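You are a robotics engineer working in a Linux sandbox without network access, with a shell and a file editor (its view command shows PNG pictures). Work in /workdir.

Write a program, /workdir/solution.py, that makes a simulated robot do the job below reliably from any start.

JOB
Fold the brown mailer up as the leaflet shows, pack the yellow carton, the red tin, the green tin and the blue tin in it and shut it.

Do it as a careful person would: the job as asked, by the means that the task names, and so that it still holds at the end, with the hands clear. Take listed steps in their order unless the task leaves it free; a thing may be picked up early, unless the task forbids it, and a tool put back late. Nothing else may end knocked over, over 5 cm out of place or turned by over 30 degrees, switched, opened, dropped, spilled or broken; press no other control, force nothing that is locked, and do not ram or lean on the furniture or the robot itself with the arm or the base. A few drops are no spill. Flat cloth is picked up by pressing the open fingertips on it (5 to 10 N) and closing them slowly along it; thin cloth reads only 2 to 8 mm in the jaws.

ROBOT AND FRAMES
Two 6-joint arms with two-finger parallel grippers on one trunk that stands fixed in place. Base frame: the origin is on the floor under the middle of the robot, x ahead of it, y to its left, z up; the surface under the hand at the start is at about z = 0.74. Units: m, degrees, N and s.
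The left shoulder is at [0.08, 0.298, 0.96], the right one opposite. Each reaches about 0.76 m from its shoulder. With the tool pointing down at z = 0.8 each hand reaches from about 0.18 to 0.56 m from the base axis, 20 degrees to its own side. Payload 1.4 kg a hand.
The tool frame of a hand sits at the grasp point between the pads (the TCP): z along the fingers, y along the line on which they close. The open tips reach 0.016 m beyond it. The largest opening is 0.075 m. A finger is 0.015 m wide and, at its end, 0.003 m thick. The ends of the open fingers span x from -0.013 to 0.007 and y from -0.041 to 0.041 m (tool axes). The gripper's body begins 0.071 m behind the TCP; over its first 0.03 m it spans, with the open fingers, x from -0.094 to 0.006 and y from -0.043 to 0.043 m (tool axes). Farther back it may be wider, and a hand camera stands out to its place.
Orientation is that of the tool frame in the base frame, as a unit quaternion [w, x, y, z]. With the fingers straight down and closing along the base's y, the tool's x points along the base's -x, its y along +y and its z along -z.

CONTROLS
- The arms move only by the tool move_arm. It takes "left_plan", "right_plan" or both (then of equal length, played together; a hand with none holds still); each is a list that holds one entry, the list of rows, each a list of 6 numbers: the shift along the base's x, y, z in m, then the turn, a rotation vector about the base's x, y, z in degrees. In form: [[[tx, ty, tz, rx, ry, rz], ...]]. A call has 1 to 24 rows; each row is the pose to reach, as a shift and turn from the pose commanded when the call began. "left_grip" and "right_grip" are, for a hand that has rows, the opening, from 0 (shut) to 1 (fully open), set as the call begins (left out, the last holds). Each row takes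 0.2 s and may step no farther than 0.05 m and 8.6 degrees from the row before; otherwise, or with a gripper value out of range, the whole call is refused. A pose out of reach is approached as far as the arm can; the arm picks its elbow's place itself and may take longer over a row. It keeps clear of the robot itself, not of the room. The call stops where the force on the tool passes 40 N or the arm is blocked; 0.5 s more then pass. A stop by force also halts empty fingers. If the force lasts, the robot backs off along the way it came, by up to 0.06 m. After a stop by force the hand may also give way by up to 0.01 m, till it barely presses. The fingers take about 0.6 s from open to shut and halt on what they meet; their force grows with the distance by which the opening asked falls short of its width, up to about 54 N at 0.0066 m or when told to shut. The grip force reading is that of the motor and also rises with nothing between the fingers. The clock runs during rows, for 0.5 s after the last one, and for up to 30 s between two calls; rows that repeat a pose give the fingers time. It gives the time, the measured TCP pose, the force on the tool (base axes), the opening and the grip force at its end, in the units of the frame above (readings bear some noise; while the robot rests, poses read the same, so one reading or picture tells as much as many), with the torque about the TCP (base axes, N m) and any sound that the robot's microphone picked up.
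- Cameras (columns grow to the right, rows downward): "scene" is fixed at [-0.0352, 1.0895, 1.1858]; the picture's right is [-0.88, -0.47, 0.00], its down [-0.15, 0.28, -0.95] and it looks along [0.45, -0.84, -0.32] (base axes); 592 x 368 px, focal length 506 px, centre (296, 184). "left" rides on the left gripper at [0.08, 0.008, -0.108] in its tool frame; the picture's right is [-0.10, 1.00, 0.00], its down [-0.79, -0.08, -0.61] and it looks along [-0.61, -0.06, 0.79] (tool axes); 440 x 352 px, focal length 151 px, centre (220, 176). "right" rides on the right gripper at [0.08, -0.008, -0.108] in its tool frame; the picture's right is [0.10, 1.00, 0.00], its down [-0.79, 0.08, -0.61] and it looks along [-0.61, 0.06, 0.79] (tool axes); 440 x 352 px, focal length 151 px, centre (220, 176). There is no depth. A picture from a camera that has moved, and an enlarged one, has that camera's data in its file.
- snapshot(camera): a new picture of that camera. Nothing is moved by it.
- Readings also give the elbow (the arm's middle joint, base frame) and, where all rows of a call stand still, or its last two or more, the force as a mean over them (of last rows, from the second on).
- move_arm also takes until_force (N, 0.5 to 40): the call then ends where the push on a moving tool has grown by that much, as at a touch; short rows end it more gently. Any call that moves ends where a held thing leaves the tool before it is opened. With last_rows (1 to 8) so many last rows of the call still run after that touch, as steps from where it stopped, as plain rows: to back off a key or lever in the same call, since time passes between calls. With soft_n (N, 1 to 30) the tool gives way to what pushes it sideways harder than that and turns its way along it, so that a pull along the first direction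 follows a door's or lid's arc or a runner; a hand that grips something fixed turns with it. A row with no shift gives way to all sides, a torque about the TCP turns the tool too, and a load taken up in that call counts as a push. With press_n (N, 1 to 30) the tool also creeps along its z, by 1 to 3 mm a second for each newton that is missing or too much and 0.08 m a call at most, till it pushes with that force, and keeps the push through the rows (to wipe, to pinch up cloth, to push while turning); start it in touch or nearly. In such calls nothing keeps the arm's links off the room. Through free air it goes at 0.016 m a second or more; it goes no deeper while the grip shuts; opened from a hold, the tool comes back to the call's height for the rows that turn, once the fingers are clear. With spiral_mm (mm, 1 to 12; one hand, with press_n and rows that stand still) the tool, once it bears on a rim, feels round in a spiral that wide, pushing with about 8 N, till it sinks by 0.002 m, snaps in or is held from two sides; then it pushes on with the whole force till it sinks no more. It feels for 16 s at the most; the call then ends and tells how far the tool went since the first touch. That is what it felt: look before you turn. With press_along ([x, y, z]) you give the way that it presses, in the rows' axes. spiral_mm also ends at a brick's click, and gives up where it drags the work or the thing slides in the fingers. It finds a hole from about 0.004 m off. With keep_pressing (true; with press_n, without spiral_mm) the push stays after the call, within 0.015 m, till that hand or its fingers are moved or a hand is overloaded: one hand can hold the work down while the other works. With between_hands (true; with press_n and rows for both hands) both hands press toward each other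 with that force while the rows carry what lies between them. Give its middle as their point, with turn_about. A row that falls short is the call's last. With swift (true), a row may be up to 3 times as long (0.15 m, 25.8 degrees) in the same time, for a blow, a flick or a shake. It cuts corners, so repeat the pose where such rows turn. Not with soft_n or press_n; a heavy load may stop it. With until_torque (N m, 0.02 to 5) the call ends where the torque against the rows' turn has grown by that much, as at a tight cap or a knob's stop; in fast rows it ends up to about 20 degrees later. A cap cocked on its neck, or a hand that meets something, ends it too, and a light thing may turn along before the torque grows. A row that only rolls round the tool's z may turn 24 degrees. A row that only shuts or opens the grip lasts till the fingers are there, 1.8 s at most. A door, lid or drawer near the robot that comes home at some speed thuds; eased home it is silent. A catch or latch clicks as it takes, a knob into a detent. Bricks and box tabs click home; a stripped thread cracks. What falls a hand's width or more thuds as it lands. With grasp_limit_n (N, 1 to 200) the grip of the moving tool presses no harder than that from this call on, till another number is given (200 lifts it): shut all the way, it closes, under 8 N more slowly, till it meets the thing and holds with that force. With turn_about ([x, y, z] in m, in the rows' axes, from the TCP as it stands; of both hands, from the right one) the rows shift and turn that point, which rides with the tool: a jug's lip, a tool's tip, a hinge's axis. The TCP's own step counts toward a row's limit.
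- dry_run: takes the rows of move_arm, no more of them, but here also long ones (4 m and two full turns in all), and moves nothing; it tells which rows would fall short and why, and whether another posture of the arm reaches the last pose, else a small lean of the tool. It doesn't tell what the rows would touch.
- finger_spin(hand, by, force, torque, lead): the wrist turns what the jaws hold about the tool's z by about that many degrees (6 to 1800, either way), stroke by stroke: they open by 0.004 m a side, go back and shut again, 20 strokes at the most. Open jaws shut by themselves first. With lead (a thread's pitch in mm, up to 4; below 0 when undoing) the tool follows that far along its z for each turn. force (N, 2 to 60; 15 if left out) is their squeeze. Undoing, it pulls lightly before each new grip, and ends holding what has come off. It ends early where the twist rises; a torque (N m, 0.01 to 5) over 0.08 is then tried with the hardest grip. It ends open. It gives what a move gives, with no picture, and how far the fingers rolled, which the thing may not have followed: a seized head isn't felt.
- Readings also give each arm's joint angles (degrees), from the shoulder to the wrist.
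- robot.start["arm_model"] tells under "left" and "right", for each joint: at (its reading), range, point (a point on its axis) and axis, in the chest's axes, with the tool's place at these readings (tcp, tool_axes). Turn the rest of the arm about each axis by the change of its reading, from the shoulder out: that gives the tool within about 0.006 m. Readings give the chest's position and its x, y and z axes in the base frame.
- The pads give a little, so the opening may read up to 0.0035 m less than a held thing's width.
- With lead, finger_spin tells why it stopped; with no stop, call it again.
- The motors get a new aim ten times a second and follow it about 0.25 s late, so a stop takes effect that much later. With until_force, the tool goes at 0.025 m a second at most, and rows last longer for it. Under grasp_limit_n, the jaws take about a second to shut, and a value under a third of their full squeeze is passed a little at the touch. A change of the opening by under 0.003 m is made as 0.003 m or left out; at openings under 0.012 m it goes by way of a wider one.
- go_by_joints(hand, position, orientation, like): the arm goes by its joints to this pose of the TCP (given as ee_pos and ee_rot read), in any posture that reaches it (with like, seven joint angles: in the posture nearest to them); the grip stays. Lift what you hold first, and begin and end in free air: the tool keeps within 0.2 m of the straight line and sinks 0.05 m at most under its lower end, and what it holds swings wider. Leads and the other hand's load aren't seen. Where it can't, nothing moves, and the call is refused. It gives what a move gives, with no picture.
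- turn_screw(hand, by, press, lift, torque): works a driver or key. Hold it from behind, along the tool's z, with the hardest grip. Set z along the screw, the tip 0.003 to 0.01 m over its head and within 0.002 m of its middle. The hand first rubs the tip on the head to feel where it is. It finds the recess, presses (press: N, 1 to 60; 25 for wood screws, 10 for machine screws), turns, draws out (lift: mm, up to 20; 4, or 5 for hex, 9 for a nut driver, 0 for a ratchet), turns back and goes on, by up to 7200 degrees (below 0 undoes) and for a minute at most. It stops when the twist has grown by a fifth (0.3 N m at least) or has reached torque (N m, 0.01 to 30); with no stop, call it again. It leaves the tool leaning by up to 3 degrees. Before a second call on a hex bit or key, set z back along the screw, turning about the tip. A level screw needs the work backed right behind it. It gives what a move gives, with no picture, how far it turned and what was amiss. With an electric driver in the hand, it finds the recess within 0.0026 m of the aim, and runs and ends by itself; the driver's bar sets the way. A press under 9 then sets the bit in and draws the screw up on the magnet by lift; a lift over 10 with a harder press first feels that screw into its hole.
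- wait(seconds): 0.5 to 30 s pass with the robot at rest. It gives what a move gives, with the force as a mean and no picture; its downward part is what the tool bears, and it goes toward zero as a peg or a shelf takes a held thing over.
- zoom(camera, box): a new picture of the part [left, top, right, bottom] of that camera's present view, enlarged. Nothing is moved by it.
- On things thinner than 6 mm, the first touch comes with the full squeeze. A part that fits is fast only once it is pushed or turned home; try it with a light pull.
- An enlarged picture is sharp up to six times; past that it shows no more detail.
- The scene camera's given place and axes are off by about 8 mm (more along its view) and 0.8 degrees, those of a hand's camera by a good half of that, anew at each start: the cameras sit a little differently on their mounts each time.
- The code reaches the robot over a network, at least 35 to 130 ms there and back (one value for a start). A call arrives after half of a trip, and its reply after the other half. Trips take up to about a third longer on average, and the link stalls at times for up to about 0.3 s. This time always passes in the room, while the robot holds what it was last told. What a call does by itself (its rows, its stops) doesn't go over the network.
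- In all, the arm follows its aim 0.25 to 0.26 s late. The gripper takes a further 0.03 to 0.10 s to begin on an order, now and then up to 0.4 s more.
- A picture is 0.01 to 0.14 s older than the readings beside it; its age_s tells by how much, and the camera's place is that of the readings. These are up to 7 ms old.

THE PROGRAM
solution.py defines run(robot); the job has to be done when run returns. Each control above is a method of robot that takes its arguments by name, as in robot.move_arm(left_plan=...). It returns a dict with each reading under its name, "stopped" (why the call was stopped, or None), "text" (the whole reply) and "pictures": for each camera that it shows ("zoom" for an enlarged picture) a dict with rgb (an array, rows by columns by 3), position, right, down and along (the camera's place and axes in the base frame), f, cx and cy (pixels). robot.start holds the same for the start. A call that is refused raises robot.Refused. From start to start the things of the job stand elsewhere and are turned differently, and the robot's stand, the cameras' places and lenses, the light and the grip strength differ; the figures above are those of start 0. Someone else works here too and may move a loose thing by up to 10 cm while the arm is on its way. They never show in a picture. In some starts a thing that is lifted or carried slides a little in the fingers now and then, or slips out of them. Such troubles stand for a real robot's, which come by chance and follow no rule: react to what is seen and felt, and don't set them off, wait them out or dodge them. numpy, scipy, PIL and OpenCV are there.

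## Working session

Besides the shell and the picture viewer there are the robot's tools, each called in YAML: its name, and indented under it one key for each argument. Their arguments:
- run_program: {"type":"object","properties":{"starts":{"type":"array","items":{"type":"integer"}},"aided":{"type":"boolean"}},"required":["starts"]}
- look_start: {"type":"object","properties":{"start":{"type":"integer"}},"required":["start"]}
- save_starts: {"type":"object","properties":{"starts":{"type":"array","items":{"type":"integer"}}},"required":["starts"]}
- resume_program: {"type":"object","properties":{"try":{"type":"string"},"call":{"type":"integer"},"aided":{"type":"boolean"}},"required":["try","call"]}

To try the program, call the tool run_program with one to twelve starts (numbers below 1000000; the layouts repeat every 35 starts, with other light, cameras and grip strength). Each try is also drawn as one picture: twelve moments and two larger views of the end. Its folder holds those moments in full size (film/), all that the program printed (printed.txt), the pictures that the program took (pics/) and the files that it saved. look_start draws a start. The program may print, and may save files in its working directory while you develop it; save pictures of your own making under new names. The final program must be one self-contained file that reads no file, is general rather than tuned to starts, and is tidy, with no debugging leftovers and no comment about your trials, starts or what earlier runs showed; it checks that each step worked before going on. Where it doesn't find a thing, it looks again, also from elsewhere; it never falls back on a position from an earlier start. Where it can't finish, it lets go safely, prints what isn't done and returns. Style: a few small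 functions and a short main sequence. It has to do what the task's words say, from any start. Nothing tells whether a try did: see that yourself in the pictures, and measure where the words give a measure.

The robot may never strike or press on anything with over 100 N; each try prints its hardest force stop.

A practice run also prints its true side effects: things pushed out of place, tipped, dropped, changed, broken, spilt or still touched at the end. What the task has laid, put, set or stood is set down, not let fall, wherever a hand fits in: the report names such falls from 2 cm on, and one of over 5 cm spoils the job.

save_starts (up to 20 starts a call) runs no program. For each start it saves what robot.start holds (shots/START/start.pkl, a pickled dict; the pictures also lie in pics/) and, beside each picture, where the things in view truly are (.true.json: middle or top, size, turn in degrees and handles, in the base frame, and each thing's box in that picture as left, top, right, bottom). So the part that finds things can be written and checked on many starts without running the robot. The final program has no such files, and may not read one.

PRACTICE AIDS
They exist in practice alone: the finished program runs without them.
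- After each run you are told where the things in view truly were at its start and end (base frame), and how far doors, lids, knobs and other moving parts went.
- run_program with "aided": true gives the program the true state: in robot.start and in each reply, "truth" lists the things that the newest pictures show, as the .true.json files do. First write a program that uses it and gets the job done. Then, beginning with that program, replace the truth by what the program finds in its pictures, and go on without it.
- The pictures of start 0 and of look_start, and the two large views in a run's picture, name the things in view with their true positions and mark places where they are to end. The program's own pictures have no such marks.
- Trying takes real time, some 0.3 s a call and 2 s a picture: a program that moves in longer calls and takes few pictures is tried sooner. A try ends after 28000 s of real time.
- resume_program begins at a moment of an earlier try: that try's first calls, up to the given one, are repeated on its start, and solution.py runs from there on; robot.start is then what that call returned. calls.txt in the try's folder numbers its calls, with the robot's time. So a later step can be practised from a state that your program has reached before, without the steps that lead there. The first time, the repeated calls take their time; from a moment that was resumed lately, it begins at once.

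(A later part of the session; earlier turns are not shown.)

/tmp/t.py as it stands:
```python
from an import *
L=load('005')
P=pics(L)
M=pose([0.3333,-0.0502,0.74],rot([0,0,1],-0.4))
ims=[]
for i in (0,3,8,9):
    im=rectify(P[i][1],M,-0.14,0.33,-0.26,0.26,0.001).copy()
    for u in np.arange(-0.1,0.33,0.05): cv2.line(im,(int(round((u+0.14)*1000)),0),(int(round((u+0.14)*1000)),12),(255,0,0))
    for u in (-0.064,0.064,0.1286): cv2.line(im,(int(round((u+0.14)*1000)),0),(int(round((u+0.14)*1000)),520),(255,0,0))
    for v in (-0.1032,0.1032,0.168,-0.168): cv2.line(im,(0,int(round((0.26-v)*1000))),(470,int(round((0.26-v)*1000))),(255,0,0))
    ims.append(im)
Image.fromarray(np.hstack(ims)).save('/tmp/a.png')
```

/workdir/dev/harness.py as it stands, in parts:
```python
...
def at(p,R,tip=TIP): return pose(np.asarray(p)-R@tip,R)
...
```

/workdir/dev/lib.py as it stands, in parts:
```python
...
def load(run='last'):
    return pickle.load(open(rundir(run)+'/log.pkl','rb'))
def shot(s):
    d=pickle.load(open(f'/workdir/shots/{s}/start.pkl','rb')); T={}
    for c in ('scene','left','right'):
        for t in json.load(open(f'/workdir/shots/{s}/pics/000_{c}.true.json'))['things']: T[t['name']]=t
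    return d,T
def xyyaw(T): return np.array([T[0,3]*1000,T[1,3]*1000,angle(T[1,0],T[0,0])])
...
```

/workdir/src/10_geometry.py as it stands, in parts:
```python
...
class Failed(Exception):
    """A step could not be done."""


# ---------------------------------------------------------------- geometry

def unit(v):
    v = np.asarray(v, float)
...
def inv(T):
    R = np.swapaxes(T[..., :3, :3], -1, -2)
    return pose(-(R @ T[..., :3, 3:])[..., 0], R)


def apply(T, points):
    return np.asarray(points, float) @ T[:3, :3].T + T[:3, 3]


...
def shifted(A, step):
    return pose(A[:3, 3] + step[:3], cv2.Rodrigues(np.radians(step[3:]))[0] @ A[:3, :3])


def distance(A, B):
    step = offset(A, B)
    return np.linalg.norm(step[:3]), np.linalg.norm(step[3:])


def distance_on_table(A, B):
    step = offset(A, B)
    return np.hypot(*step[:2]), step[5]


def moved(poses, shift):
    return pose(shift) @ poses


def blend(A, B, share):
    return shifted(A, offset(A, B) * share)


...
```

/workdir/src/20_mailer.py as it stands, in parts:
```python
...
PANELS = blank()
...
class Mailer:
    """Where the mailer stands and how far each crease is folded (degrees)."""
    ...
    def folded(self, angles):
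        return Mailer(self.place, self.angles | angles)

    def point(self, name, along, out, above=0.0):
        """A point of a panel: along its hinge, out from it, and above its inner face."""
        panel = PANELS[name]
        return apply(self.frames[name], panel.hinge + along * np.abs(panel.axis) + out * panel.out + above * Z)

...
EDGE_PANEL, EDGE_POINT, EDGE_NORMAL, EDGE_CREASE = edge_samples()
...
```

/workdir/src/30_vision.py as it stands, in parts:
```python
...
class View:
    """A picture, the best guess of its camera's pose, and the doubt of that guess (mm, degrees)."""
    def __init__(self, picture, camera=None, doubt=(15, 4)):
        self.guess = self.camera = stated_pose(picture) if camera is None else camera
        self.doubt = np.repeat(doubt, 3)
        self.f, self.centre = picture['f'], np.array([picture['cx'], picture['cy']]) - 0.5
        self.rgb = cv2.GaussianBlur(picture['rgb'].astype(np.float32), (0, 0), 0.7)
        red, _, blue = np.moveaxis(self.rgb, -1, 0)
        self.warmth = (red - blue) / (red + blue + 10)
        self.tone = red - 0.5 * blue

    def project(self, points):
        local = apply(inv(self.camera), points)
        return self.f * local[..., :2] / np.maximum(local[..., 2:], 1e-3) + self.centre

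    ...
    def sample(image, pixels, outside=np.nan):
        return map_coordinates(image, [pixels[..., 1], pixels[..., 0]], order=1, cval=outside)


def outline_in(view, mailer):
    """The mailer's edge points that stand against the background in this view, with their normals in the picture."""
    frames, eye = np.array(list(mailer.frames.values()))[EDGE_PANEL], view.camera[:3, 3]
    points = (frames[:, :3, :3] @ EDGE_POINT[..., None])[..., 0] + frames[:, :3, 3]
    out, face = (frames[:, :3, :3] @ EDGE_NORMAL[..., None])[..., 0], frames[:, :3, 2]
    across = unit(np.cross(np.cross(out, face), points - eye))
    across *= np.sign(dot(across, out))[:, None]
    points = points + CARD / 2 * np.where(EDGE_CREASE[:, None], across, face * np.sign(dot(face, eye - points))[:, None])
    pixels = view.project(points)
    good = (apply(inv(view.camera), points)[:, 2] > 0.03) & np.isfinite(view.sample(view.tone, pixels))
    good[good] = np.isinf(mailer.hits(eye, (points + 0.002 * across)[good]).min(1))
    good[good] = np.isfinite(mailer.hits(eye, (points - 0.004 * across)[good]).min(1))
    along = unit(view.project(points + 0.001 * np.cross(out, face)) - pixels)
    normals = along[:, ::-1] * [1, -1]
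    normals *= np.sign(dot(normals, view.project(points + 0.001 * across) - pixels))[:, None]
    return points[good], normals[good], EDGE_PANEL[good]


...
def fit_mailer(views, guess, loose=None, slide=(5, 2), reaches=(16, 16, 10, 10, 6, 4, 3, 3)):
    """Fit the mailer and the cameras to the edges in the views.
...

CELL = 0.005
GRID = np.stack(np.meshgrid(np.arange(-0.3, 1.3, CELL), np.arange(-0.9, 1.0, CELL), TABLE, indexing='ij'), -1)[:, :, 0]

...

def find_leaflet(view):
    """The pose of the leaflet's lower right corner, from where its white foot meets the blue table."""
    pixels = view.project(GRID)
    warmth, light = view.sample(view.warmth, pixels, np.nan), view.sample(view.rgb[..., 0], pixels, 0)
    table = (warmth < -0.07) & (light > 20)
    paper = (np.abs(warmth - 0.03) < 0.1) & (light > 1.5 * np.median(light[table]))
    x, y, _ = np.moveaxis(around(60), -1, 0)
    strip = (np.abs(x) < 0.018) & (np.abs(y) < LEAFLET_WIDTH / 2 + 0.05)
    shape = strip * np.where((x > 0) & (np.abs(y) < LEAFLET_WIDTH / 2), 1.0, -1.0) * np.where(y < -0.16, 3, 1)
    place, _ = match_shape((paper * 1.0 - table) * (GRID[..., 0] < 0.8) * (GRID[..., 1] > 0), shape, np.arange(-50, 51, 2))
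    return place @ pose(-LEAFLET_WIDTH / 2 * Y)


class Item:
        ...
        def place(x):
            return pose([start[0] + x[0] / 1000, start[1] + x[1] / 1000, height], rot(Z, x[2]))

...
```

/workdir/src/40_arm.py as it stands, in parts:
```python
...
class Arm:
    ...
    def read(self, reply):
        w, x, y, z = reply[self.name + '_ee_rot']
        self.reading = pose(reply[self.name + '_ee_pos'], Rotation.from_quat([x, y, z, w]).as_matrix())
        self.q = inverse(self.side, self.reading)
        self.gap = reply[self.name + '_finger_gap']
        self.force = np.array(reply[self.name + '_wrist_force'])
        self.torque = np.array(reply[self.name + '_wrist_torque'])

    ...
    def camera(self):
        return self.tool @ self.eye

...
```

```bash
cd /workdir && grep -h "pry_up(cell,'right wing'" runs/04*/solution.py | sort | uniq -c; ls runs | tail -30; cat dev/plan_map.py dev/t.py; tail -30 runs/048*/solution.py; cat runs/048*/printed.txt | head -40
```

```text
043_start14
044_start14
045_start14
046_start14
047_start14
048_start14
049_start14
050_start14
051_start14
052_start14
053_start14
054_start14
055_start14
056_start14
057_start14
058_start14
059_start14
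060_start14
061_start14
062_start14
063_start14
064_start14
065_start14
066_start14
067_start14
068_start14
069_start14
070_start14
071_start14
072_start14
exec(open('/workdir/dev/lib.py').read())
L=pickle.load(open('/workdir/dev/layouts.pkl','rb'))
S=260
def px(p): p=np.atleast_2d(p); return np.c_[(0.85-p[:,1])*S,(0.95-p[:,0])*S].round().astype(np.int32)
ims=[]
for s,l in L.items():
    d,T=shot(s); M=Mailer(l['mailer'])
    v=View(d['pictures']['scene'],doubt=(8,0.8)); fit_mailer([v],M,slide=(0.01,0.01),reaches=(25,25,16,8,8,6,4,3,3))
    H,W=int(1.0*S),int(1.75*S)
    P=np.stack(np.broadcast_arrays(0.95-np.arange(H)[:,None]/S,0.85-np.arange(W)[None]/S,TABLE),-1)
    im=np.stack([v.sample(v.rgb[...,c],v.project(P),0) for c in range(3)],-1).astype(np.uint8).copy()
    for place,col in ((on_table(0.39,-0.06,-36),(255,0,0)),):
        for n,p in PANELS.items(): cv2.polylines(im,[px(apply(place,p.outline))],True,col,1)
    cv2.polylines(im,[px(apply(l['leaflet'],[[0,0,0],[0,LEAFLET_WIDTH,0],[LEAFLET_LEAN,LEAFLET_WIDTH,0],[LEAFLET_LEAN,0,0]]))],True,(255,255,0),1)
    for n,t in l['items'].items(): cv2.circle(im,tuple(int(a) for a in px(t[:3,3])[0]),7,(0,255,0),1)
    cv2.polylines(im,[px(np.array([[0.16,0.44],[0.16,-0.44]]))],False,(255,0,255),1)
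    for y in (-0.6,0.6): cv2.circle(im,tuple(int(a) for a in px(np.array([0.3,y]))[0]),2,(255,255,255),-1)
    cv2.putText(im,str(s),(3,14),0,0.5,(255,255,0)); ims.append(im)
    print(s,xyyaw(l['mailer']).round(),'leaflet',xyyaw(l['leaflet']).round(),[tuple((t[:2,3]*1000).round().astype(int).tolist()) for t in l['items'].values()])
Image.fromarray(np.vstack([np.hstack(ims[i:i+4]) for i in range(0,20,4)])).save('/tmp/a.png')
exec(open('/workdir/dev/lib.py').read())
exec(open('/workdir/dev/harness.py').read())
class S: pass
cell=restore(S(),'/workdir/runs/068_start14/state_packed.pkl'); cell.items={}
ang=cell.mailer.angles|{'lid':0,'back':89}
def sc(s): return max([round(float(k.score),1) for k in s],default=None)
L,R=cell.arms.values()
def slant(s):
    T=inv(cell.mailer.frames['tuck'])@s.tools[1]
    return int(round(angle(*np.abs(T[[1,0],2])))),int(apply(T,TIP)[1]*1000)
def pair(ss,f=lambda s:0):
    p=[(round(float(s.score),1),sc(wall_hold_ways(cell,cell.other(s.arm),s)),f(s)) for s in ss]
    return max([q for q in p if q[1] is not None],key=lambda q:q[0]+q[1],default=None)
P={(0.278,0.06):0,(0.278,0.04):1,(0.278,0.02):2}
for x,y,yaw in [(0.385,-0.06,0),(0.35,-0.06,0),(0.35,0,0),(0.37,-0.03,0),(0.35,-0.06,20)]:
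  for w in (0,92):
    t0=time.time()
    cell.mailer=Mailer(on_table(x,y,yaw),ang|{'left wing':w,'right wing':w})
    tk=[[pair(flap_ways(cell,a,'tuck',P,{'tuck':105,'lid':l},{'tuck':62,'lid':r}),slant) for l,r in ((-40,0),(-40,8),(-45,5))] for a in (L,R)]
    print(x,y,yaw,w,'tuck',tk,round(time.time()-t0,1))
    for t in tools:
        why=cell.shove(arm,[t],most); print('  ',arm.force,cell.other(arm).force,why)
        if look: peek(cell,'step')
def experiment(spy):
    cell = restore(spy,'/workdir/runs/032_start14/state_front.pkl')
    cell.mailer=cell.mailer.folded({'front':5})
    pry_up(cell,'front',0.0646,{-0.05:0,0.05:0,-0.075:2,0.075:2}); tlook(cell,{'front':18})
    mark(cell,'pried')
    arm=cell.arms['right']
    h=lid_hold(cell,cell.other(arm)); s=best(lid_lift_ways(cell,arm),'lid'); print(s.score,h.score)
    cell.park(arm); hold_down(cell,h); print(h.arm.force,tips(cell,h.arm))
    approach(cell,arm,s.tools[0]); cell.follow(arm,s.tools[:3],pace=0.006); cell.shove(arm,s.tools[3:],0.5); cell.robot.wait(seconds=5); peek(cell,'lifted')
    arm.slacken(); cell.follow(arm,s.tools[[5,4]]); let_go(cell,arm,-0.08*arm.tool[:3,2])
    tlook(cell,{'back':50,'right wing':25})
    mark(cell,'lifted')
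    s=best(back_wall_ways(cell,arm),'back'); print(s.score,[x.angles['lid'] for x in s.shapes],s.tools[0][:3,2])
    approach(cell,arm,s.tools[0],way=-s.tools[0][:3,2]); cell.follow(arm,s.tools[:2],pace=0.006); go(cell,arm,s.tools[2:],1,True)
    cell.robot.wait(seconds=10); peek(cell,'end'); arm.slacken()
    cell.follow(arm,s.tools[-2:-7:-1]); let_go(cell,arm,-0.08*arm.tool[:3,2]); peek(cell,'released'); let_go(cell,h.arm,0.08*Z)
    tlook(cell,{'back':84,'lid':-25})
    mark(cell,'back')
    arm=cell.arms['left']
    s,h=with_hold(cell,front_wall_ways(cell,arm),spots((0.02,0.035),(-0.04,0,-0.08)),'front')
    print(s.score,h.score,s.tools[0][:3,2],h.tools[0][:3,2],apply(inv(cell.mailer.place),apply(h.tools[0],TIP))*1000)
    cell.park(arm); hold_down(cell,h); print(h.arm.force,tips(cell,h.arm))
    approach(cell,arm,s.tools[0]); cell.follow(arm,s.tools[:2],pace=0.006); go(cell,arm,s.tools[2:])
    cell.robot.wait(seconds=10); peek(cell,'end'); arm.slacken()
    cell.follow(arm,s.tools[-2:-7:-1]); let_go(cell,arm,-0.06*arm.tool[:3,2]); peek(cell,'released'); let_go(cell,h.arm,-0.08*h.arm.tool[:3,2])
    tlook(cell,{'front':86})
    mark(cell,'front')
pry front right 10.259487388612849 51.50000000000001 [ 0. -0. -1.]
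[ 2.3  2.7 21.9] 0.0747 [-133.2  -53.    -2.1  -58.5  -53.1    0.1]
[ 1.   1.7 23.3] 0.0698 [-130.1  -52.6   -1.9  -60.3  -52.7    0.3]
[-1.5  1.2 20.5] 0.068 [-127.1  -51.2   13.2  -60.2  -51.6    1. ] 24.2
[-1.7 -0.4 17.7] 0.061 [-119.8  -51.2   26.8  -63.9  -51.7    2.3] 34.5
[ 5.1  3.4 14. ] 0.0603 [-112.   -50.9   39.   -63.5  -51.4    3.2] 47.6
[-3.6 -0.4 13. ] 0.0601 [-101.9  -51.1   49.4  -62.8  -51.7    3.8] 60.5
[212] look: seen [389.3 -60.5 -35.9] front=25 RW=13 agree 521 | true [394. -59. -36. 742.   0.] front=27
      all true: front=27
== pried: call 212
12.0 12.0
[-6.7  9.8 35.2] [-38.7  31.5  -6.6 -38.7  31.5  -6.6]
[228] lifted: [405. -63. -31. 741.   0.] RW=25 front=27 back=102 lid=6
[233] look: seen [399.2 -64.4 -31.1] front=30 back=52 RW=24 agree 282 | true [405. -63. -31. 741.   0.] front=27 RW=25 back=52
      all true: RW=25 front=27 back=52 lid=6
== lifted: call 233
10.480591986308035 [0, 0, 0, 0, 0, 0, 0, -14, -30, -48] [-0.1  0.8 -0.5]
   [ 7.3 -2.  -4.1] [-2.8  5.6 26.1] None
[239] step: [405. -64. -31. 741.   0.] RW=25 front=27 back=58
   [ 6.2 -2.6 -3.6] [-2.5  5.7 25.5] None
[241] step: [405. -64. -31. 741.   0.] RW=25 front=27 back=69
   [ 6.  -3.2 -2.7] [-2.6  5.6 25.8] None
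[243] step: [405. -64. -31. 741.   0.] RW=25 front=27 back=82
   [ 6.  -3.1 -3.2] [-2.5  6.  26.4] None
[245] step: [405. -64. -31. 741.   0.] RW=25 front=27 back=95
   [ 5.1 -3.1 -2.4] [-2.6  5.7 26.5] None
[247] step: [405. -64. -31. 741.   0.] RW=25 front=27 back=108
   [ 8.3 -5.3  1.3] [-3.1  6.2 27.6] None
[249] step: [405. -64. -31. 741.   0.] RW=25 front=27 lid=-5 back=116
   [ 2.5 -4.6  4.1] [-2.7  6.6 26.7] None
[251] step: [405. -64. -31. 741.   0.] RW=25 front=27 back=125 lid=-18
   [ 8.9 -7.1  6.2] [-2.3  5.4 26.6] None
[253] step: [405. -64. -31. 741.   0.] front=27 RW=25 RBE=-2 back=136 lid=-33 LBE=-2
[255] end: [405. -64. -31. 741.   0.] front=27 RW=25 RBE=-4 back=137 lid=-34 LBE=-4
[258] released: [405. -64. -31. 741.   0.] RW=25 front=27 back=75 lid=-15
[262] look: seen [400.8 -66.4 -31.6] front=28 back=75 lid=-15 RW=24 agree 491 | true [405. -65. -31. 741.   0.] RW=25 front=27 lid=-15 back=74
      all true: RW=25 front=27 back=74 lid=-15
== back: call 262
2.107551627022037 10.5 [ 0.5 -0.4 -0.8] [ 0.  0. -1.] [ 35.  -40.    2.8]
[-1.   0.2 20. ] [ 33.3 -41.7   0.5  33.3 -41.7   0.5]
```

View /workdir/start0/pics/000_scene.png

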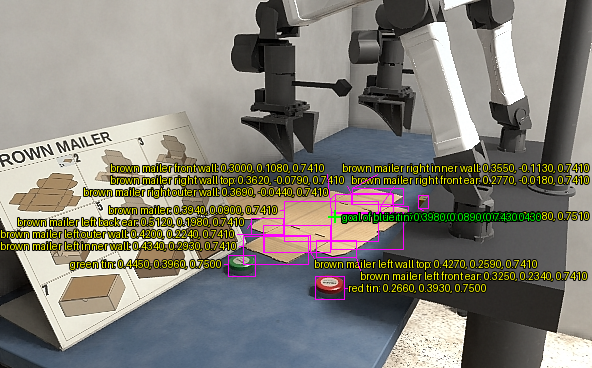

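```bash
cd /workdir && grep -H "pry_up(cell,.*wing" runs/*/solution.py | head; for r in 029 030 031 032; do echo "## $r"; sed -n '/^def experiment/,$p' runs/${r}*/solution.py | head -30; head -20 runs/${r}*/printed.txt; done
```

```text
runs/030_start14/solution.py:    pry_up(cell,'right wing',0.0568,near(0.017,0.012,1,2)); cell.mailer=cell.mailer.folded({'right wing':20}); vlook(cell,{'right wing':10})
runs/031_start14/solution.py:    pry_up(cell,'right wing',0.0568,near(0.017,0.012,1,2)); cell.mailer=cell.mailer.folded({'right wing':20}); vlook(cell,{'right wing':10})
runs/032_start14/solution.py:    pry_up(cell,'right wing',0.0568,near(0.017,0.012,1,2)); cell.mailer=cell.mailer.folded({'right wing':20}); vlook(cell,{'right wing':10})
## 029
def experiment(spy):
    cell = patched(spy)
    for a in cell.arms.values(): a.load=np.zeros((0,4))
    cell.leaflet=find_leaflet(cell.scene); print(xyyaw(cell.leaflet))
    true_items(cell); print({k:xyyaw(v.place) for k,v in cell.items.items()})
    for a in cell.arms.values(): cell.park(a)
    for name,(x,y) in (('yellow carton',(0.42,-0.6)),('blue tin',(0.30,-0.6)),('green tin',(0.42,0.45))):
        move_item(cell,cell.items[name],[(0,on_table(x,y,a)) for a in range(0,360,30)])
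    true_items(cell); print({k:xyyaw(v.place) for k,v in cell.items.items()})
    for a in cell.arms.values(): cell.park(a)
    mark(cell,'cleared')
    drag(cell,on_table(0.40,-0.06,-38)); peek(cell,'dragged')
    for a in cell.arms.values(): cell.park(a)
    M=fit_mailer([cell.view(a) for a in cell.arms.values()],cell.mailer,slide=(15,5)); print(xyyaw(M.place),M.agree); cell.mailer=M
    mark(cell,'dragged')
[592.4 252.6   2. ]
{'yellow carton': array([ 525., -176.,  -54.]), 'red tin': array([309., 358., 120.]), 'green tin': array([ 522.,  244., -123.]), 'blue tin': array([ 266., -251.,  -76.])}
move yellow carton right 12.0 [ 419. -600.  180.] [ 0.  0. -1.]
  seen 1.3161624969954557 [ 525.4 -177.1  -53.3] [ 525. -176.  -54.]
  gap 0.0392 [ 0.4 -1.1 -1.7]
move blue tin right 12.0 [ 299.  -599.7  165. ] [ 0.  0. -1.]
  seen 1.7097131949655202 [ 227.8 -196.     3.4] [ 266. -251.  -76.]
  gap 0.0 [0.  0.3 0.2]
move green tin left 12.0 [419.7 451.  105. ] [ 0.  0. -1.]
  seen 1.6873909016320148 [522.7 243.5   2.5] [ 522.  244. -123.]
  gap 0.0472 [-0.6  1.2 -2.2]
{'red tin': array([309., 358., 120.]), 'yellow carton': array([ 423., -599.,    0.]), 'blue tin': array([ 231., -198.,  -75.]), 'green tin': array([418., 447.,  90.])}
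== cleared: call 88
left 27.34958608867509 [-6.1  6.2 10.4]
right 17.147782704828295 [ 3.9  3.5 11.3]
left 2.169455948189394 [-8.2  5.9  6.9]
right 8.985713826598127 [ 2.3  2.9 12. ]
left 0.44957867905332854 [-11.    6.4   8.3]
right 8.226677562776812 [ 0.2  3.3 10.4]
left 4.999200361954624 [-1.6  2.3  6.4]
## 030
def experiment(spy):
    cell = restore(spy,'/workdir/runs/029_start14/state_cleared.pkl')
    move_item(cell,cell.items['blue tin'],[(0,on_table(0.3,-0.6,a)) for a in range(0,360,30)])
    for _ in range(2):
        drag(cell,on_table(0.40,-0.06,-40))
        vlook(cell,scene=False)
    mark(cell,'dragged')
    pry_up(cell,'right wing',0.0568,near(0.017,0.012,1,2)); cell.mailer=cell.mailer.folded({'right wing':20}); vlook(cell,{'right wing':10})
    mark(cell,'wing')
    pry_up(cell,'front',0.0646,near(0.05,0.025,1,1)); cell.mailer=cell.mailer.folded({'front':20}); vlook(cell,{'front':10})
    mark(cell,'front')
    arm=cell.arms['right']
    s,h=with_hold(cell,back_wall_ways(cell,arm),spots((-0.03,-0.045,-0.015),(-0.04,-0.01,0.02)),'back')
    print(s.score,h.score,h.tools[0][:3,2],apply(inv(cell.mailer.place),apply(h.tools[0],TIP))*1000)
    cell.park(arm); hold_down(cell,h); mark(cell,'held')
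    sweep(cell,s,3)
    cell.follow(arm,s.tools[-2:-5:-1]); cell.follow(arm,[arm.tool@pose(-0.08*Z)],pace=0.015); peek(cell,'released')
    mark(cell,'back')
move blue tin right 8.0 [ 301.7 -598.3 -135. ] [-0.2  0.4 -0.9]
  seen 2.1583386158242885 [ 225.7 -195.8    5.2] [ 231. -198.  -75.]
  gap 0.047 [0.1 1.6 0.2]
left 31.50472953250108 [-7.3  7.5 12.1]
right 15.459861949034234 [ 4.5  3.3 10.7]
left 3.977762070150052 [-8.2  5.3  6.7]
right 7.96485394922344 [ 4.7  2.5 12.3]
left 1.2671945167634904 [-10.1   7.2   5.6]
right 6.615878692246808 [3.6 4.3 8.4]
stopped: left hand out of reach, approached as far as the arm can: row 4 (row 4: the arm can't take that pose from this posture; short by 0.006 m and 1.0 degrees)
left 8.413859006455796 [1.1 0.4 8.7]
right 7.508606809846073 [4.7 3.2 6.4]
left 7.0267989717337125 [ 0.5  3.9 12. ]
right 4.474852026212157 [ 2.6  4.  19.7]
[118] look: seen [383.1 -46.1 -31.4]  agree 336 | true [388. -44. -31. 742.   0.] 
left 9.14321775017452 [-7.9  7.2  9.3]
right 10.625126518989907 [-7.1  2.2 24.8]
left 12.827840348042965 [-9.7  8.5 10.8]
right 9.580405032899291 [-8.2  1.7 26.5]
left 1.7877974477382517 [-6.6  4.9  9.7]
## 031
def experiment(spy):
    cell = restore(spy,'/workdir/runs/029_start14/state_cleared.pkl')
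    move_item(cell,cell.items['blue tin'],[(0,on_table(0.3,-0.6,a)) for a in range(0,360,30)])
    for _ in range(2):
        drag(cell,on_table(0.39,-0.06,-38))
        vlook(cell,scene=False)
    mark(cell,'dragged')
    pry_up(cell,'right wing',0.0568,near(0.017,0.012,1,2)); cell.mailer=cell.mailer.folded({'right wing':20}); vlook(cell,{'right wing':10})
    mark(cell,'wing')
    pry_up(cell,'front',0.0646,near(0.05,0.025,1,1)); cell.mailer=cell.mailer.folded({'front':20}); vlook(cell,{'front':10})
    mark(cell,'front')
    arm=cell.arms['right']
    s,h=with_hold(cell,back_wall_ways(cell,arm),spots((-0.03,-0.04),(0.04,0.06,0.08)),'back')
    print(s.score,h.score,h.tools[0][:3,2],apply(inv(cell.mailer.place),apply(h.tools[0],TIP))*1000)
    cell.park(arm); hold_down(cell,h); mark(cell,'held')
    sweep(cell,s,3)
    cell.follow(arm,s.tools[-2:-5:-1]); cell.follow(arm,[arm.tool@pose(-0.08*Z)],pace=0.015); peek(cell,'released')
    mark(cell,'back')
move blue tin right 8.0 [ 301.7 -598.3 -135. ] [-0.2  0.4 -0.9]
  seen 2.1732324328371404 [ 225.7 -195.8    5.2] [ 231. -198.  -75.]
  gap 0.047 [1.  1.3 0.2]
left 27.262168506643466 [-7.4  6.3  9.8]
right 19.956602700800413 [ 4.4  3.3 14.2]
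left 3.235146241962004 [-7.   5.3  6.7]
right 11.574324605698264 [ 4.4  4.7 10.7]
left 0.5535072226184918 [-9.9  6.3  5.9]
right 10.677139038442618 [3.9 3.  7.9]
left 3.7231842162308944 [-7.4  7.   7.5]
right 8.520205517948373 [4.9 3.2 8.4]
left 3.3582713758650673 [ 7.1 -2.6  8.3]
right 8.520205517948373 [4.9 3.  8.3]
[121] look: seen [389.  -35.8 -30.4]  agree 277 | true [393. -35. -30. 741.   0.] 
left 9.116369805890239 [-4.8  7.  12.8]
right 5.080767714769166 [ 0.7  3.8 10.6]
left 9.169577326427474 [-6.3  9.8 14. ]
right 6.029637401052316 [ 0.2  4.4 10.3]
left 4.3558903569635214 [-3.7  7.7 13.2]
right 3.6171713724132393 [2.  1.1 5.2]
## 032
def experiment(spy):
    cell = restore(spy,'/workdir/runs/031_start14/state_dragged.pkl')
    pry_up(cell,'right wing',0.0568,near(0.017,0.012,1,2)); cell.mailer=cell.mailer.folded({'right wing':20}); vlook(cell,{'right wing':10})
    mark(cell,'wing')
    pry_up(cell,'front',0.0646,near(0.05,0.025,1,1)); cell.mailer=cell.mailer.folded({'front':20}); vlook(cell,{'front':10})
    mark(cell,'front')
    arm=cell.arms['right']
    s,h=with_hold(cell,back_wall_ways(cell,arm),spots((-0.03,-0.04),(0.04,0.06,0.08)),'back')
    print(s.score,h.score,h.tools[0][:3,2],apply(inv(cell.mailer.place),apply(h.tools[0],TIP))*1000)
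    cell.park(arm); hold_down(cell,h); print(h.arm.force,tips(cell,h.arm)); peek(cell,'held'); mark(cell,'held')
    sweep(cell,s,3)
    cell.follow(arm,s.tools[-2:-5:-1]); cell.follow(arm,[arm.tool@pose(-0.08*Z)],pace=0.015); peek(cell,'released')
    mark(cell,'back')
pry right wing right 0.0 43.49999999999999 [ 0.4 -0.3 -0.8]
[-2.5  0.5 27.6] 0.0745 [ 191.7  -89.2   -3.8  191.3 -163.7   -4.1]
[-2.   0.9 27.4] 0.0652 [ 192.6  -93.3   -3.4  191.9 -158.5   -3.9]
[-4.1 -0.7 27.7] 0.0637 [ 192.3  -93.1   -3.1  191.7 -155.8    8.1] 12.9
[-1.4  1.7 28.5] 0.0619 [ 194.2  -92.7   -1.8  193.6 -150.4   20.7] 26.2
[ 3.   3.1 25.2] 0.0524 [ 196.8  -98.9    3.1  196.2 -142.8   31.6] 35.3
[ 0.9  0.8 22.5] 0.0515 [ 197.7  -96.6    4.2  197.  -134.    39.6] 45.8
[165] look: seen [389.6 -59.4 -36. ] RW=13 agree 630 | true [395. -59. -36. 742.   0.] RW=14
== wing: call 165
pry front right 8.843516389164726 51.50000000000001 [ 0.1  0.1 -1. ]
[ 1.8  2.4 26. ] 0.0749 [-133.4   40.9   -3.   -58.5   41.3   -1.1]
[ 2.1  2.5 25.9] 0.07 [-131.2   40.8   -3.1  -61.3   41.2   -1.3]
[ 0.   1.1 24.7] 0.0695 [-128.6   41.2   11.9  -60.3   41.2   -0.9] 13.3
[ 0.4  1.7 24. ] 0.0664 [-122.5   41.7   26.4  -61.7   41.4   -0.4] 27.5
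[ 0.9 -1.7 18.6] 0.0497 [-106.2   43.4   31.3  -66.5   43.3    1.5] 11.0
[-1.6 -1.1 17.4] 0.0493 [-97.3  43.6  39.5 -65.2  43.6   2.1] 11.0
[188] look: seen [388.3 -59.  -35.9] front=8 RW=13 agree 482 | true [393. -58. -36. 742.   0.] front=11
== front: call 188
1.3005094647110673 2.8581719283554143 [ 0.3 -0.6 -0.8] [-40.  40.   7.]
[-2.3  8.4 25.5] [-45.4  38.   -0.1 -45.4  38.   -0.1]
```

```bash
cd /workdir && time python3 dev/plan_map.py; nproc; free -g
```

```text
0 [394.  90. -11.] leaflet [500. 288.  -4.] [(201, -98), (266, 393), (445, 396), (204, -244)]
1 [426. 153. -13.] leaflet [647. 278.   2.] [(611, -138), (585, 323), (581, 423), (497, -311)]
2 [309. -28.  -8.] leaflet [572. 169.   6.] [(377, -406), (398, 273), (448, 178), (259, -339)]
3 [409.  44. -12.] leaflet [545. 228.   0.] [(407, -295), (297, 311), (390, 312), (498, -206)]
4 [424. -16. -32.] leaflet [670. 153.   0.] [(609, -336), (519, 417), (523, 294), (473, -329)]
5 [333. -50.   0.] leaflet [535. 153.   0.] [(304, -343), (274, 276), (427, 250), (425, -421)]
6 [442. -16.   9.] leaflet [687. 121.  10.] [(637, -343), (516, 260), (558, 176), (351, -370)]
7 [283. -76. -32.] leaflet [503.  49.  -6.] [(206, -376), (274, 206), (417, 220), (289, -523)]
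8 [336.   9. -15.] leaflet [475. 208.  -4.] [(210, -316), (228, 318), (395, 379), (453, -342)]
9 [366.  75.   1.] leaflet [606. 274.  14.] [(323, -299), (300, 374), (384, 387), (511, -189)]
10 [449.  20.  -8.] leaflet [597. 203.   2.] [(553, -351), (322, 293), (507, 404), (302, -232)]
11 [411. -43. -16.] leaflet [647. 188.   2.] [(425, -440), (342, 206), (535, 300), (684, -270)]
12 [326. -21. -12.] leaflet [540. 233.   4.] [(453, -303), (269, 283), (454, 360), (249, -343)]
13 [270.  81. -12.] leaflet [542. 234.   6.] [(552, -126), (342, 406), (445, 379), (306, -299)]
14 [372.  43.  -2.] leaflet [592. 258.   2.] [(529, -175), (313, 359), (526, 245), (270, -250)]
15 [416. -66.   7.] leaflet [640. 208.   4.] [(643, -285), (432, 281), (532, 264), (344, -382)]
16 [273.  24. -19.] leaflet [512. 181.  10.] [(391, -291), (209, 271), (327, 313), (492, -257)]
17 [ 324. -134.    8.] leaflet [600.  48.   0.] [(546, -324), (237, 205), (452, 162), (400, -450)]
18 [406.   4. -14.] leaflet [580. 130.  -8.] [(454, -366), (322, 264), (525, 279), (692, -243)]
19 [439. -25. -16.] leaflet [629. 262.  12.] [(516, -301), (448, 313), (438, 482), (317, -322)]
2
               total        used        free      shared  buff/cache   available
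Mem:               3           0           3           0           0           3
Swap:              0           0           0
real	0m3.098s
user	0m3.122s
sys	0m0.093s
```

View /tmp/a.png

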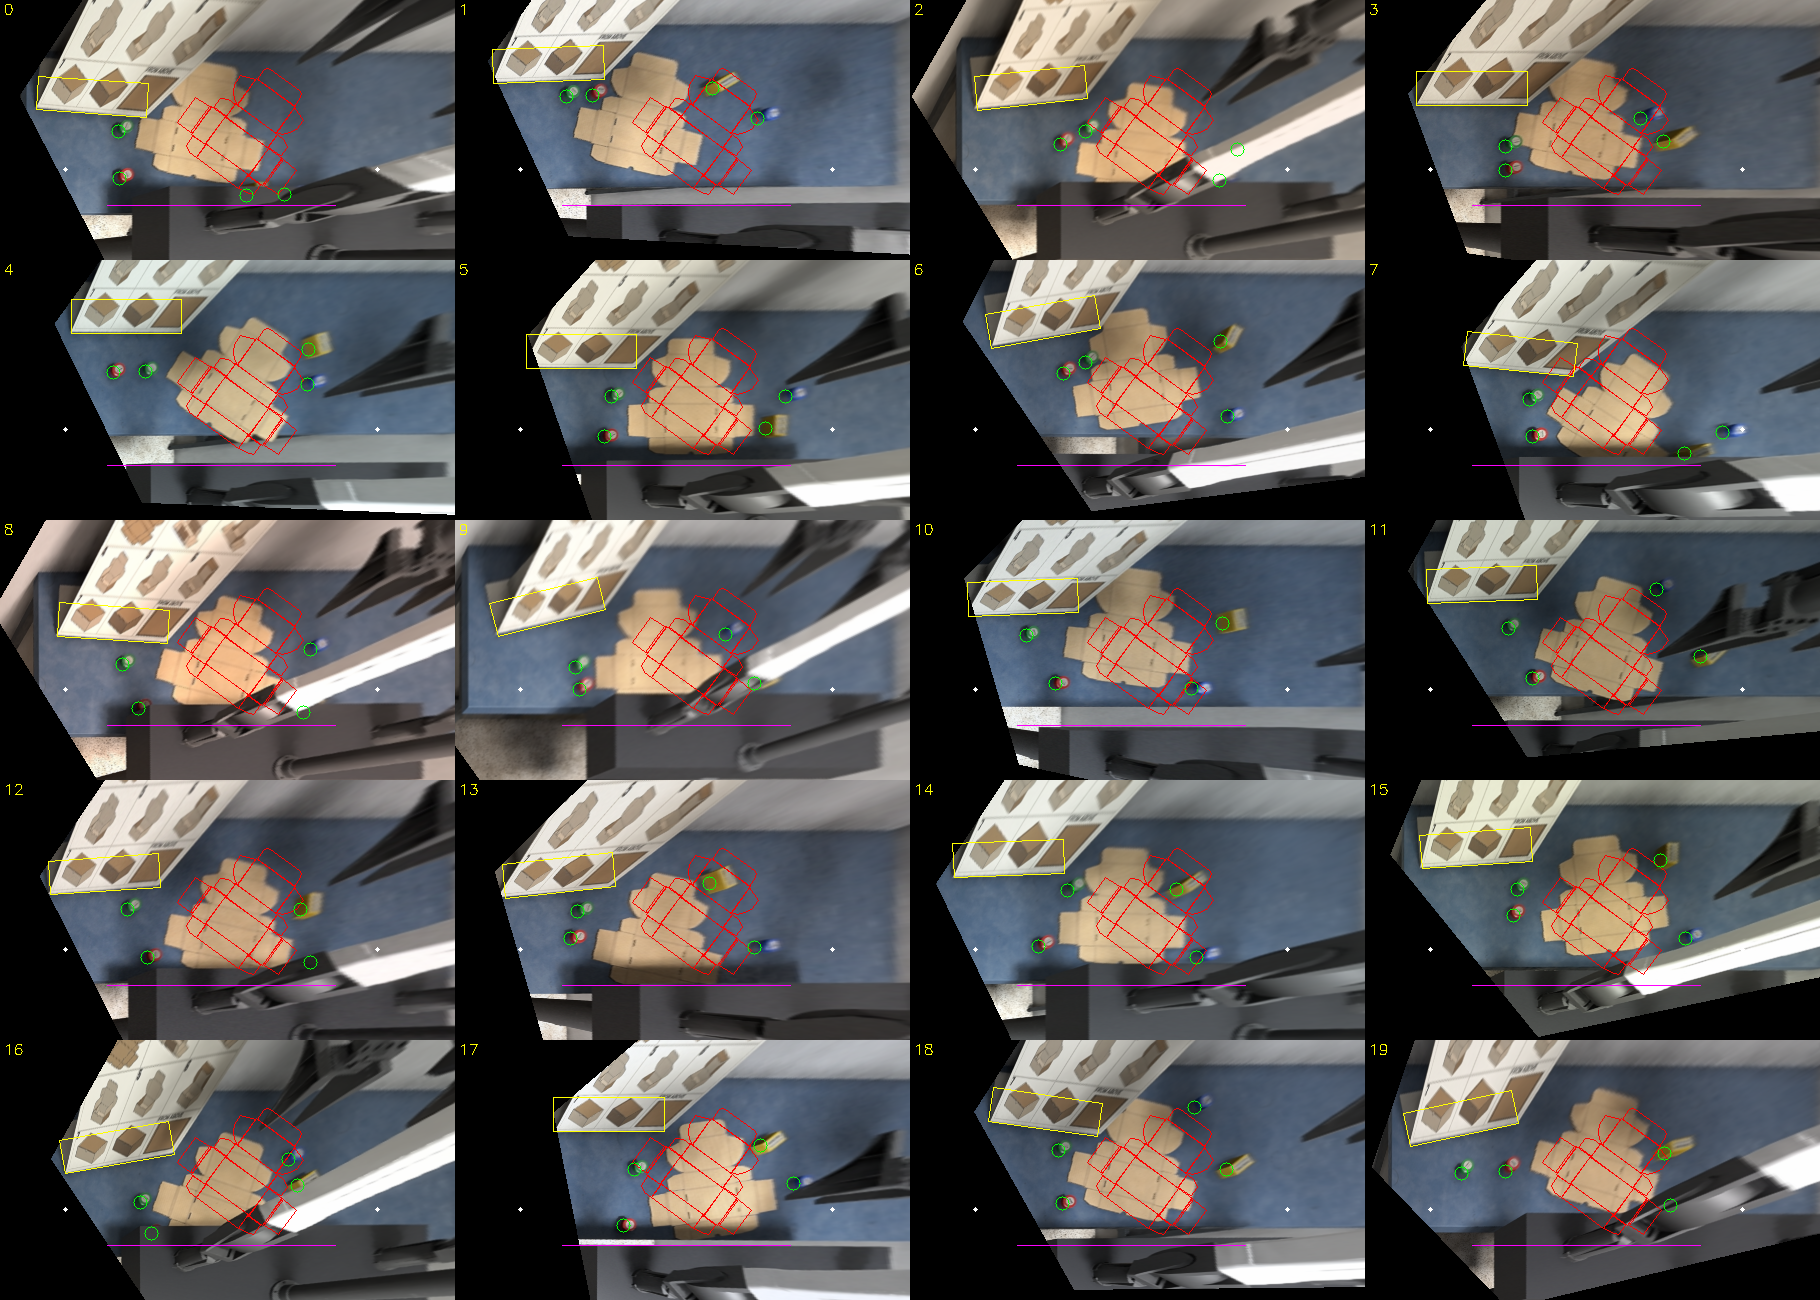

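```bash
cd /workdir && grep -h "^stopped" runs/*/printed.txt | sed 's/[0-9.]\+/N/g' | sort | uniq -c | sort -rn | head -20; python3 - <<'E'
exec(open('/workdir/dev/lib.py').read())
L=load('068')
import collections
print(collections.Counter((e['name'],bool(e['r'].get('pictures'))) for e in L))
print(L[3]['r']['text'])
print([k for k in L[3]['r']])
E
ls runs/068*/; head -5 runs/068*/calls.txt; tail -3 runs/068*/calls.txt; du -sh runs; df -h /workdir | tail -1
```

```text
      4 stopped: stopped in row N (right hand): the arm was blocked (forearm on something outside); the commanded pose is now the measured one
      4 stopped: stopped in row N (left hand): the held thing left the tool; the commanded pose is now the measured one
      3 stopped: stopped in row N (right hand): the force on the tool passed its limit at N N (the readings are from after the stop); the commanded pose is now the measured one
      3 stopped: stopped in row N (left hand): the force on the tool passed its limit at N N (the readings are from after the stop); the commanded pose is now the measured one
      3 stopped: ['left hand out of reach, approached as far as the arm can: row N (row N: the arm would meet the other arm; short by N m and N degrees)']
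      1 stopped: left hand out of reach, approached as far as the arm can: row N (row N: the arm can't take that pose from this posture; short by N m and N degrees)
      1 stopped in row N (right hand): the force on the tool passed its limit at N N (the readings are from after the stop); the commanded pose is now the measured one [-N -N  N] N
      1 stopped in row N (right hand): the force on the tool passed its limit at N N (the readings are from after the stop); the commanded pose is now the measured one [-N -N  N ] [-N -N  N ]
      1 stopped in row N (right hand): the force on the tool changed by as much as was asked; the commanded pose now lies on the row's line, as far along as the tool got
      1 stopped in row N (left hand): the force on the tool passed its limit at N N (the readings are from after the stop); the commanded pose is now the measured one [-N  N N] [-N  N N]
Counter({('move_arm', False): 82, ('snapshot', True): 16, ('zoom', True): 4})
t: 1180.2
left_ee_pos: [0.274, 0.3608, 0.9789]
left_ee_rot: [0.089, -0.023, 0.996, -0.003]
left_wrist_force: [-0.8, 0.4, 0.1]
left_wrist_torque: [0.0, 0.0, 0.05]
left_finger_gap: 0.0297
left_gripper_force: 0.0
left_joint angles: [-15.5, -10.6, 0.0, 113.4, 67.4, 87.2, -12.6]
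left_elbow: [0.033, 0.2918, 1.2202]
right_ee_pos: [0.418, -0.6066, 0.7986]
right_ee_rot: [0.273, -0.013, 0.962, -0.012]
right_wrist_force: [-0.4, 0.0, 2.0]
right_wrist_torque: [-0.01, 0.06, 0.02]
right_finger_gap: 0.0617
right_gripper_force: 0.0
right_joint angles: [-44.5, 39.3, 0.0, 96.4, 19.8, 69.1, -41.4]
right_elbow: [0.194, -0.4309, 1.1639]
right joints allow a turn about the tool's z of: [160.0, -70.0]
chest position: [0.0, -0.0, 0.9598]
chest axes: [[1.0, 0.0, 0.0], [0.0, 1.0, 0.0], [0.0, 0.0, 1.0]]
['stopped', 'text', 't', 'left_ee_pos', 'left_ee_rot', 'left_wrist_force', 'left_wrist_torque', 'left_finger_gap', 'left_gripper_force', 'left_joint angles', 'left_elbow', 'right_ee_pos', 'right_ee_rot', 'right_wrist_force', 'right_wrist_torque', 'right_finger_gap', 'right_gripper_force', 'right_joint angles', 'right_elbow', "right joints allow a turn about the tool's z of", 'chest position', 'chest axes', 'truth', 'pictures']
calls.txt
film
film.png
log.pkl
pics
printed.txt
solution.py
state_packed.pkl
trace.txt
1 3.8 s move_arm
2 5.8 s move_arm
3 5.8 s snapshot
4 6.3 s zoom
5 6.4 s zoom
863 1340.0 s snapshot
864 1340.1 s snapshot
865 1340.2 s zoom
2.0G	runs
/dev/vda        252G  3.4G   78G   5% /
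```

```bash
cd /workdir && cp -r src src_old && python3 - <<'E'
import re
def sub(path, old, new, count=1):
    s=open(path).read(); assert old in s, (path, old); open(path,'w').write(s.replace(old,new,count))
sub('src/10_geometry.py','''    """A step could not be done."""
''','''    """A step could not be done."""


class Upset(Failed):
    """A step was broken off, as a hand bumped into something or the mailer has been moved."""
''')
sub('src/10_geometry.py','''def distance_on_table(A, B):''','''def within(A, B, shift, turn):
    return np.less(distance(A, B), (shift, turn)).all()


def distance_on_table(A, B):''')
sub('src/20_mailer.py','''    def point(self, name''','''    def at(self, place):
        return Mailer(place, self.angles)

    def slid(self, goal, count):
        return [self.at(blend(self.place, goal, share)) for share in np.linspace(0, 1, count)]

    def rim(self):
        frames = np.array(list(self.frames.values()))[EDGE_PANEL]
        return (frames[:, :3, :3] @ EDGE_POINT[..., None])[..., 0] + frames[:, :3, 3]

    def point(self, name''')
sub('src/30_vision.py','''        self.tone = red - 0.5 * blue
''','''        self.tone = red - 0.5 * blue
        self.card = (self.warmth > 0.14).astype(np.float32) - (self.warmth < -0.07)
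''')
sub('src/30_vision.py','''    frames, eye = np.array(list(mailer.frames.values()))[EDGE_PANEL], view.camera[:3, 3]
    points = (frames[:, :3, :3] @ EDGE_POINT[..., None])[..., 0] + frames[:, :3, 3]
''','''    frames, eye, points = np.array(list(mailer.frames.values()))[EDGE_PANEL], view.camera[:3, 3], mailer.rim()
''')
sub('src/30_vision.py','''CELL = 0.005
''','''def silhouette(view, mailer):
    mask, back = np.zeros(view.card.shape, np.uint8), inv(view.camera)
    for name, panel in PANELS.items():
        corners = apply(back @ mailer.frames[name], panel.outline)
        if corners[:, 2].min() < 0.02:
            corners = [p for a, b in zip(corners, np.roll(corners, -1, 0))
                       for p in [a] * int(a[2] > 0.02) + [a + (b - a) * (0.02 - a[2]) / (b[2] - a[2] + 1e-12)] * int((a[2] > 0.02) != (b[2] > 0.02))]
        if len(corners):
            corners = np.array(corners)
            cv2.fillConvexPoly(mask, np.int32(16 * (view.f * corners[:, :2] / corners[:, 2:] + view.centre)), 1, shift=4)
    return mask


def cover(views, mailer):
    """The area (square mm) by which card outweighs table within the mailer's silhouettes."""
    area = 0
    for view in views:
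        mask = silhouette(view, mailer)
        pixel = 1000 * np.linalg.norm(view.camera[:3, 3] - view.subject) / view.f
        area += cv2.mean(view.card, mask)[0] * cv2.countNonZero(mask) * pixel ** 2
    return area


def match_silhouette(views, guess, spans):
    """Slide the mailer, and turn some creases within their spans, till its silhouettes best cover the card."""
    def score(shape):
        return cover(views, shape) - 3 * sum(abs(shape.angles[name] - guess.angles[name]) for name in spans)

    for view in views:
        view.subject = guess.place[:3, 3] + 0.03 * Z
    mailer, ways = guess, np.array([sign * np.eye(6)[i] * size for i, size in ((0, 1), (1, 1), (5, 300)) for sign in (1, -1)])
    for steps in ((0.032, 0.016, 0.008, 0.004), (0.008, 0.004)):
        for step in steps:
            last = None
            while mailer is not last:
                last, mailer = mailer, max([mailer] + [mailer.at(shifted(mailer.place, way * step)) for way in ways], key=score)
        for name, (low, high) in spans.items():
            mailer = max([mailer] + [mailer.folded({name: a}) for a in np.arange(low, high, 4)], key=score)
    return mailer


CELL = 0.005
''')
sub('src/30_vision.py','''def find_leaflet(view):''','''def find_table(view, inside):
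    """How near to the robot and how far from it the blue table is seen to reach."""
    blue = (view.sample(view.warmth, view.project(GRID), 0) < -0.1).sum(1) > 12
    ends = GRID[~blue, 0, 0]
    return ends[ends < inside].max(initial=0), ends[ends > inside].min(initial=1)


def find_leaflet(view):''')
E
cat > dev/t.py <<'E'
exec(open('/workdir/dev/lib.py').read())
L=pickle.load(open('/workdir/dev/layouts.pkl','rb'))
for s,l in L.items():
    d,T=shot(s); M=Mailer(l['mailer'])
    v=View(d['pictures']['scene'],doubt=(8,0.8)); raw=find_table(v,M.place[0,3]); l0=find_leaflet(v)
    fit_mailer([v],M,slide=(0.01,0.01),reaches=(25,25,16,8,8,6,4,3,3))
    print(s,np.array(raw),np.array(find_table(v,M.place[0,3])),np.diff(find_table(v,M.place[0,3])),xyyaw(l0),xyyaw(find_leaflet(v)),[k for k in T if 'mailer' not in k and 'tin' not in k and 'carton' not in k], np.array(d['pictures']['scene']['position']))
E
python3 dev/t.py
```

```text
0 [0.13 0.75] [0.13 0.75] [0.62] [495.18 298.02  -4.  ] [500.18 288.02  -4.  ] [] [-0.04  1.09  1.19]
1 [0.22 0.86] [0.23 0.86] [0.64] [642.42 287.63   2.  ] [647.42 277.63   2.  ] [] [0.15 1.04 1.19]
2 [0.17 0.59] [0.17 0.58] [0.41] [577.21 168.66   6.  ] [572.21 168.66   6.  ] [] [-0.25  1.16  1.4 ]
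3 [0.21 0.82] [0.23 0.83] [0.61] [535.  217.5   0. ] [545.  227.5   0. ] [] [0.11 1.01 1.1 ]
4 [0.28 0.9 ] [0.27 0.91] [0.64] [670.  157.5   0. ] [670.  152.5   0. ] [] [0.15 0.93 1.22]
5 [0.16 0.71] [0.17 0.76] [0.59] [507.58 187.63  -2.  ] [535.  152.5   0. ] [] [0.11 0.95 1.22]
6 [0.27 0.89] [0.27 0.91] [0.65] [676.9  120.73  10.  ] [686.9  120.73  10.  ] [] [0.01 0.85 1.3 ]
7 [0.19 0.71] [0.19 0.76] [0.57] [482.79  88.66  -6.  ] [502.79  48.66  -6.  ] [] [0.08 0.87 1.15]
8 [0.13 0.57] [0.13 0.6 ] [0.47] [460.18 213.02  -4.  ] [475.18 208.02  -4.  ] [] [-0.22  1.19  1.42]
9 [0.18 0.82] [0.2  0.85] [0.65] [574.18 277.14  12.  ] [606.41 273.81  14.  ] [] [-0.5   1.51  1.5 ]
10 [0.25 0.92] [0.23 0.86] [0.63] [624.82 188.02   4.  ] [597.42 202.63   2.  ] [] [0.23 1.   1.2 ]
11 [0.26 0.9 ] [0.27 0.91] [0.64] [637.42 187.63   2.  ] [647.42 187.63   2.  ] [] [0.09 0.92 1.29]
12 [0.17 0.77] [0.18 0.8 ] [0.63] [519.82 253.02   4.  ] [539.82 233.02   4.  ] [] [-0.05  1.02  1.23]
13 [0.13 0.76] [0.13 0.76] [0.63] [539.82 213.02   4.  ] [542.21 233.66   6.  ] [] [0.15 1.08 1.12]
14 [0.18 0.85] [0.17 0.81] [0.64] [609.82 258.02   4.  ] [592.42 257.63   2.  ] [] [-0.02  1.07  1.13]
15 [0.24 0.88] [0.23 0.86] [0.63] [642.21 213.66   6.  ] [639.82 208.02   4.  ] [] [-0.05  0.9   1.32]
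16 [0.18 0.77] [0.18 0.76] [0.59] [516.9  185.73  10.  ] [511.9  180.73  10.  ] [] [-0.11  0.86  1.28]
17 [0.19 0.82] [0.18 0.81] [0.63] [607.42  62.63   2.  ] [600.   47.5   0. ] [] [0.18 0.87 1.25]
18 [0.23 0.88] [0.23 0.86] [0.64] [590.43 119.57  -8.  ] [580.43 129.57  -8.  ] [] [0.08 0.89 1.22]
19 [0.23 0.92] [0.21 0.86] [0.65] [674.18 257.14  12.  ] [629.18 262.14  12.  ] [] [-0.16  0.97  1.17]
```

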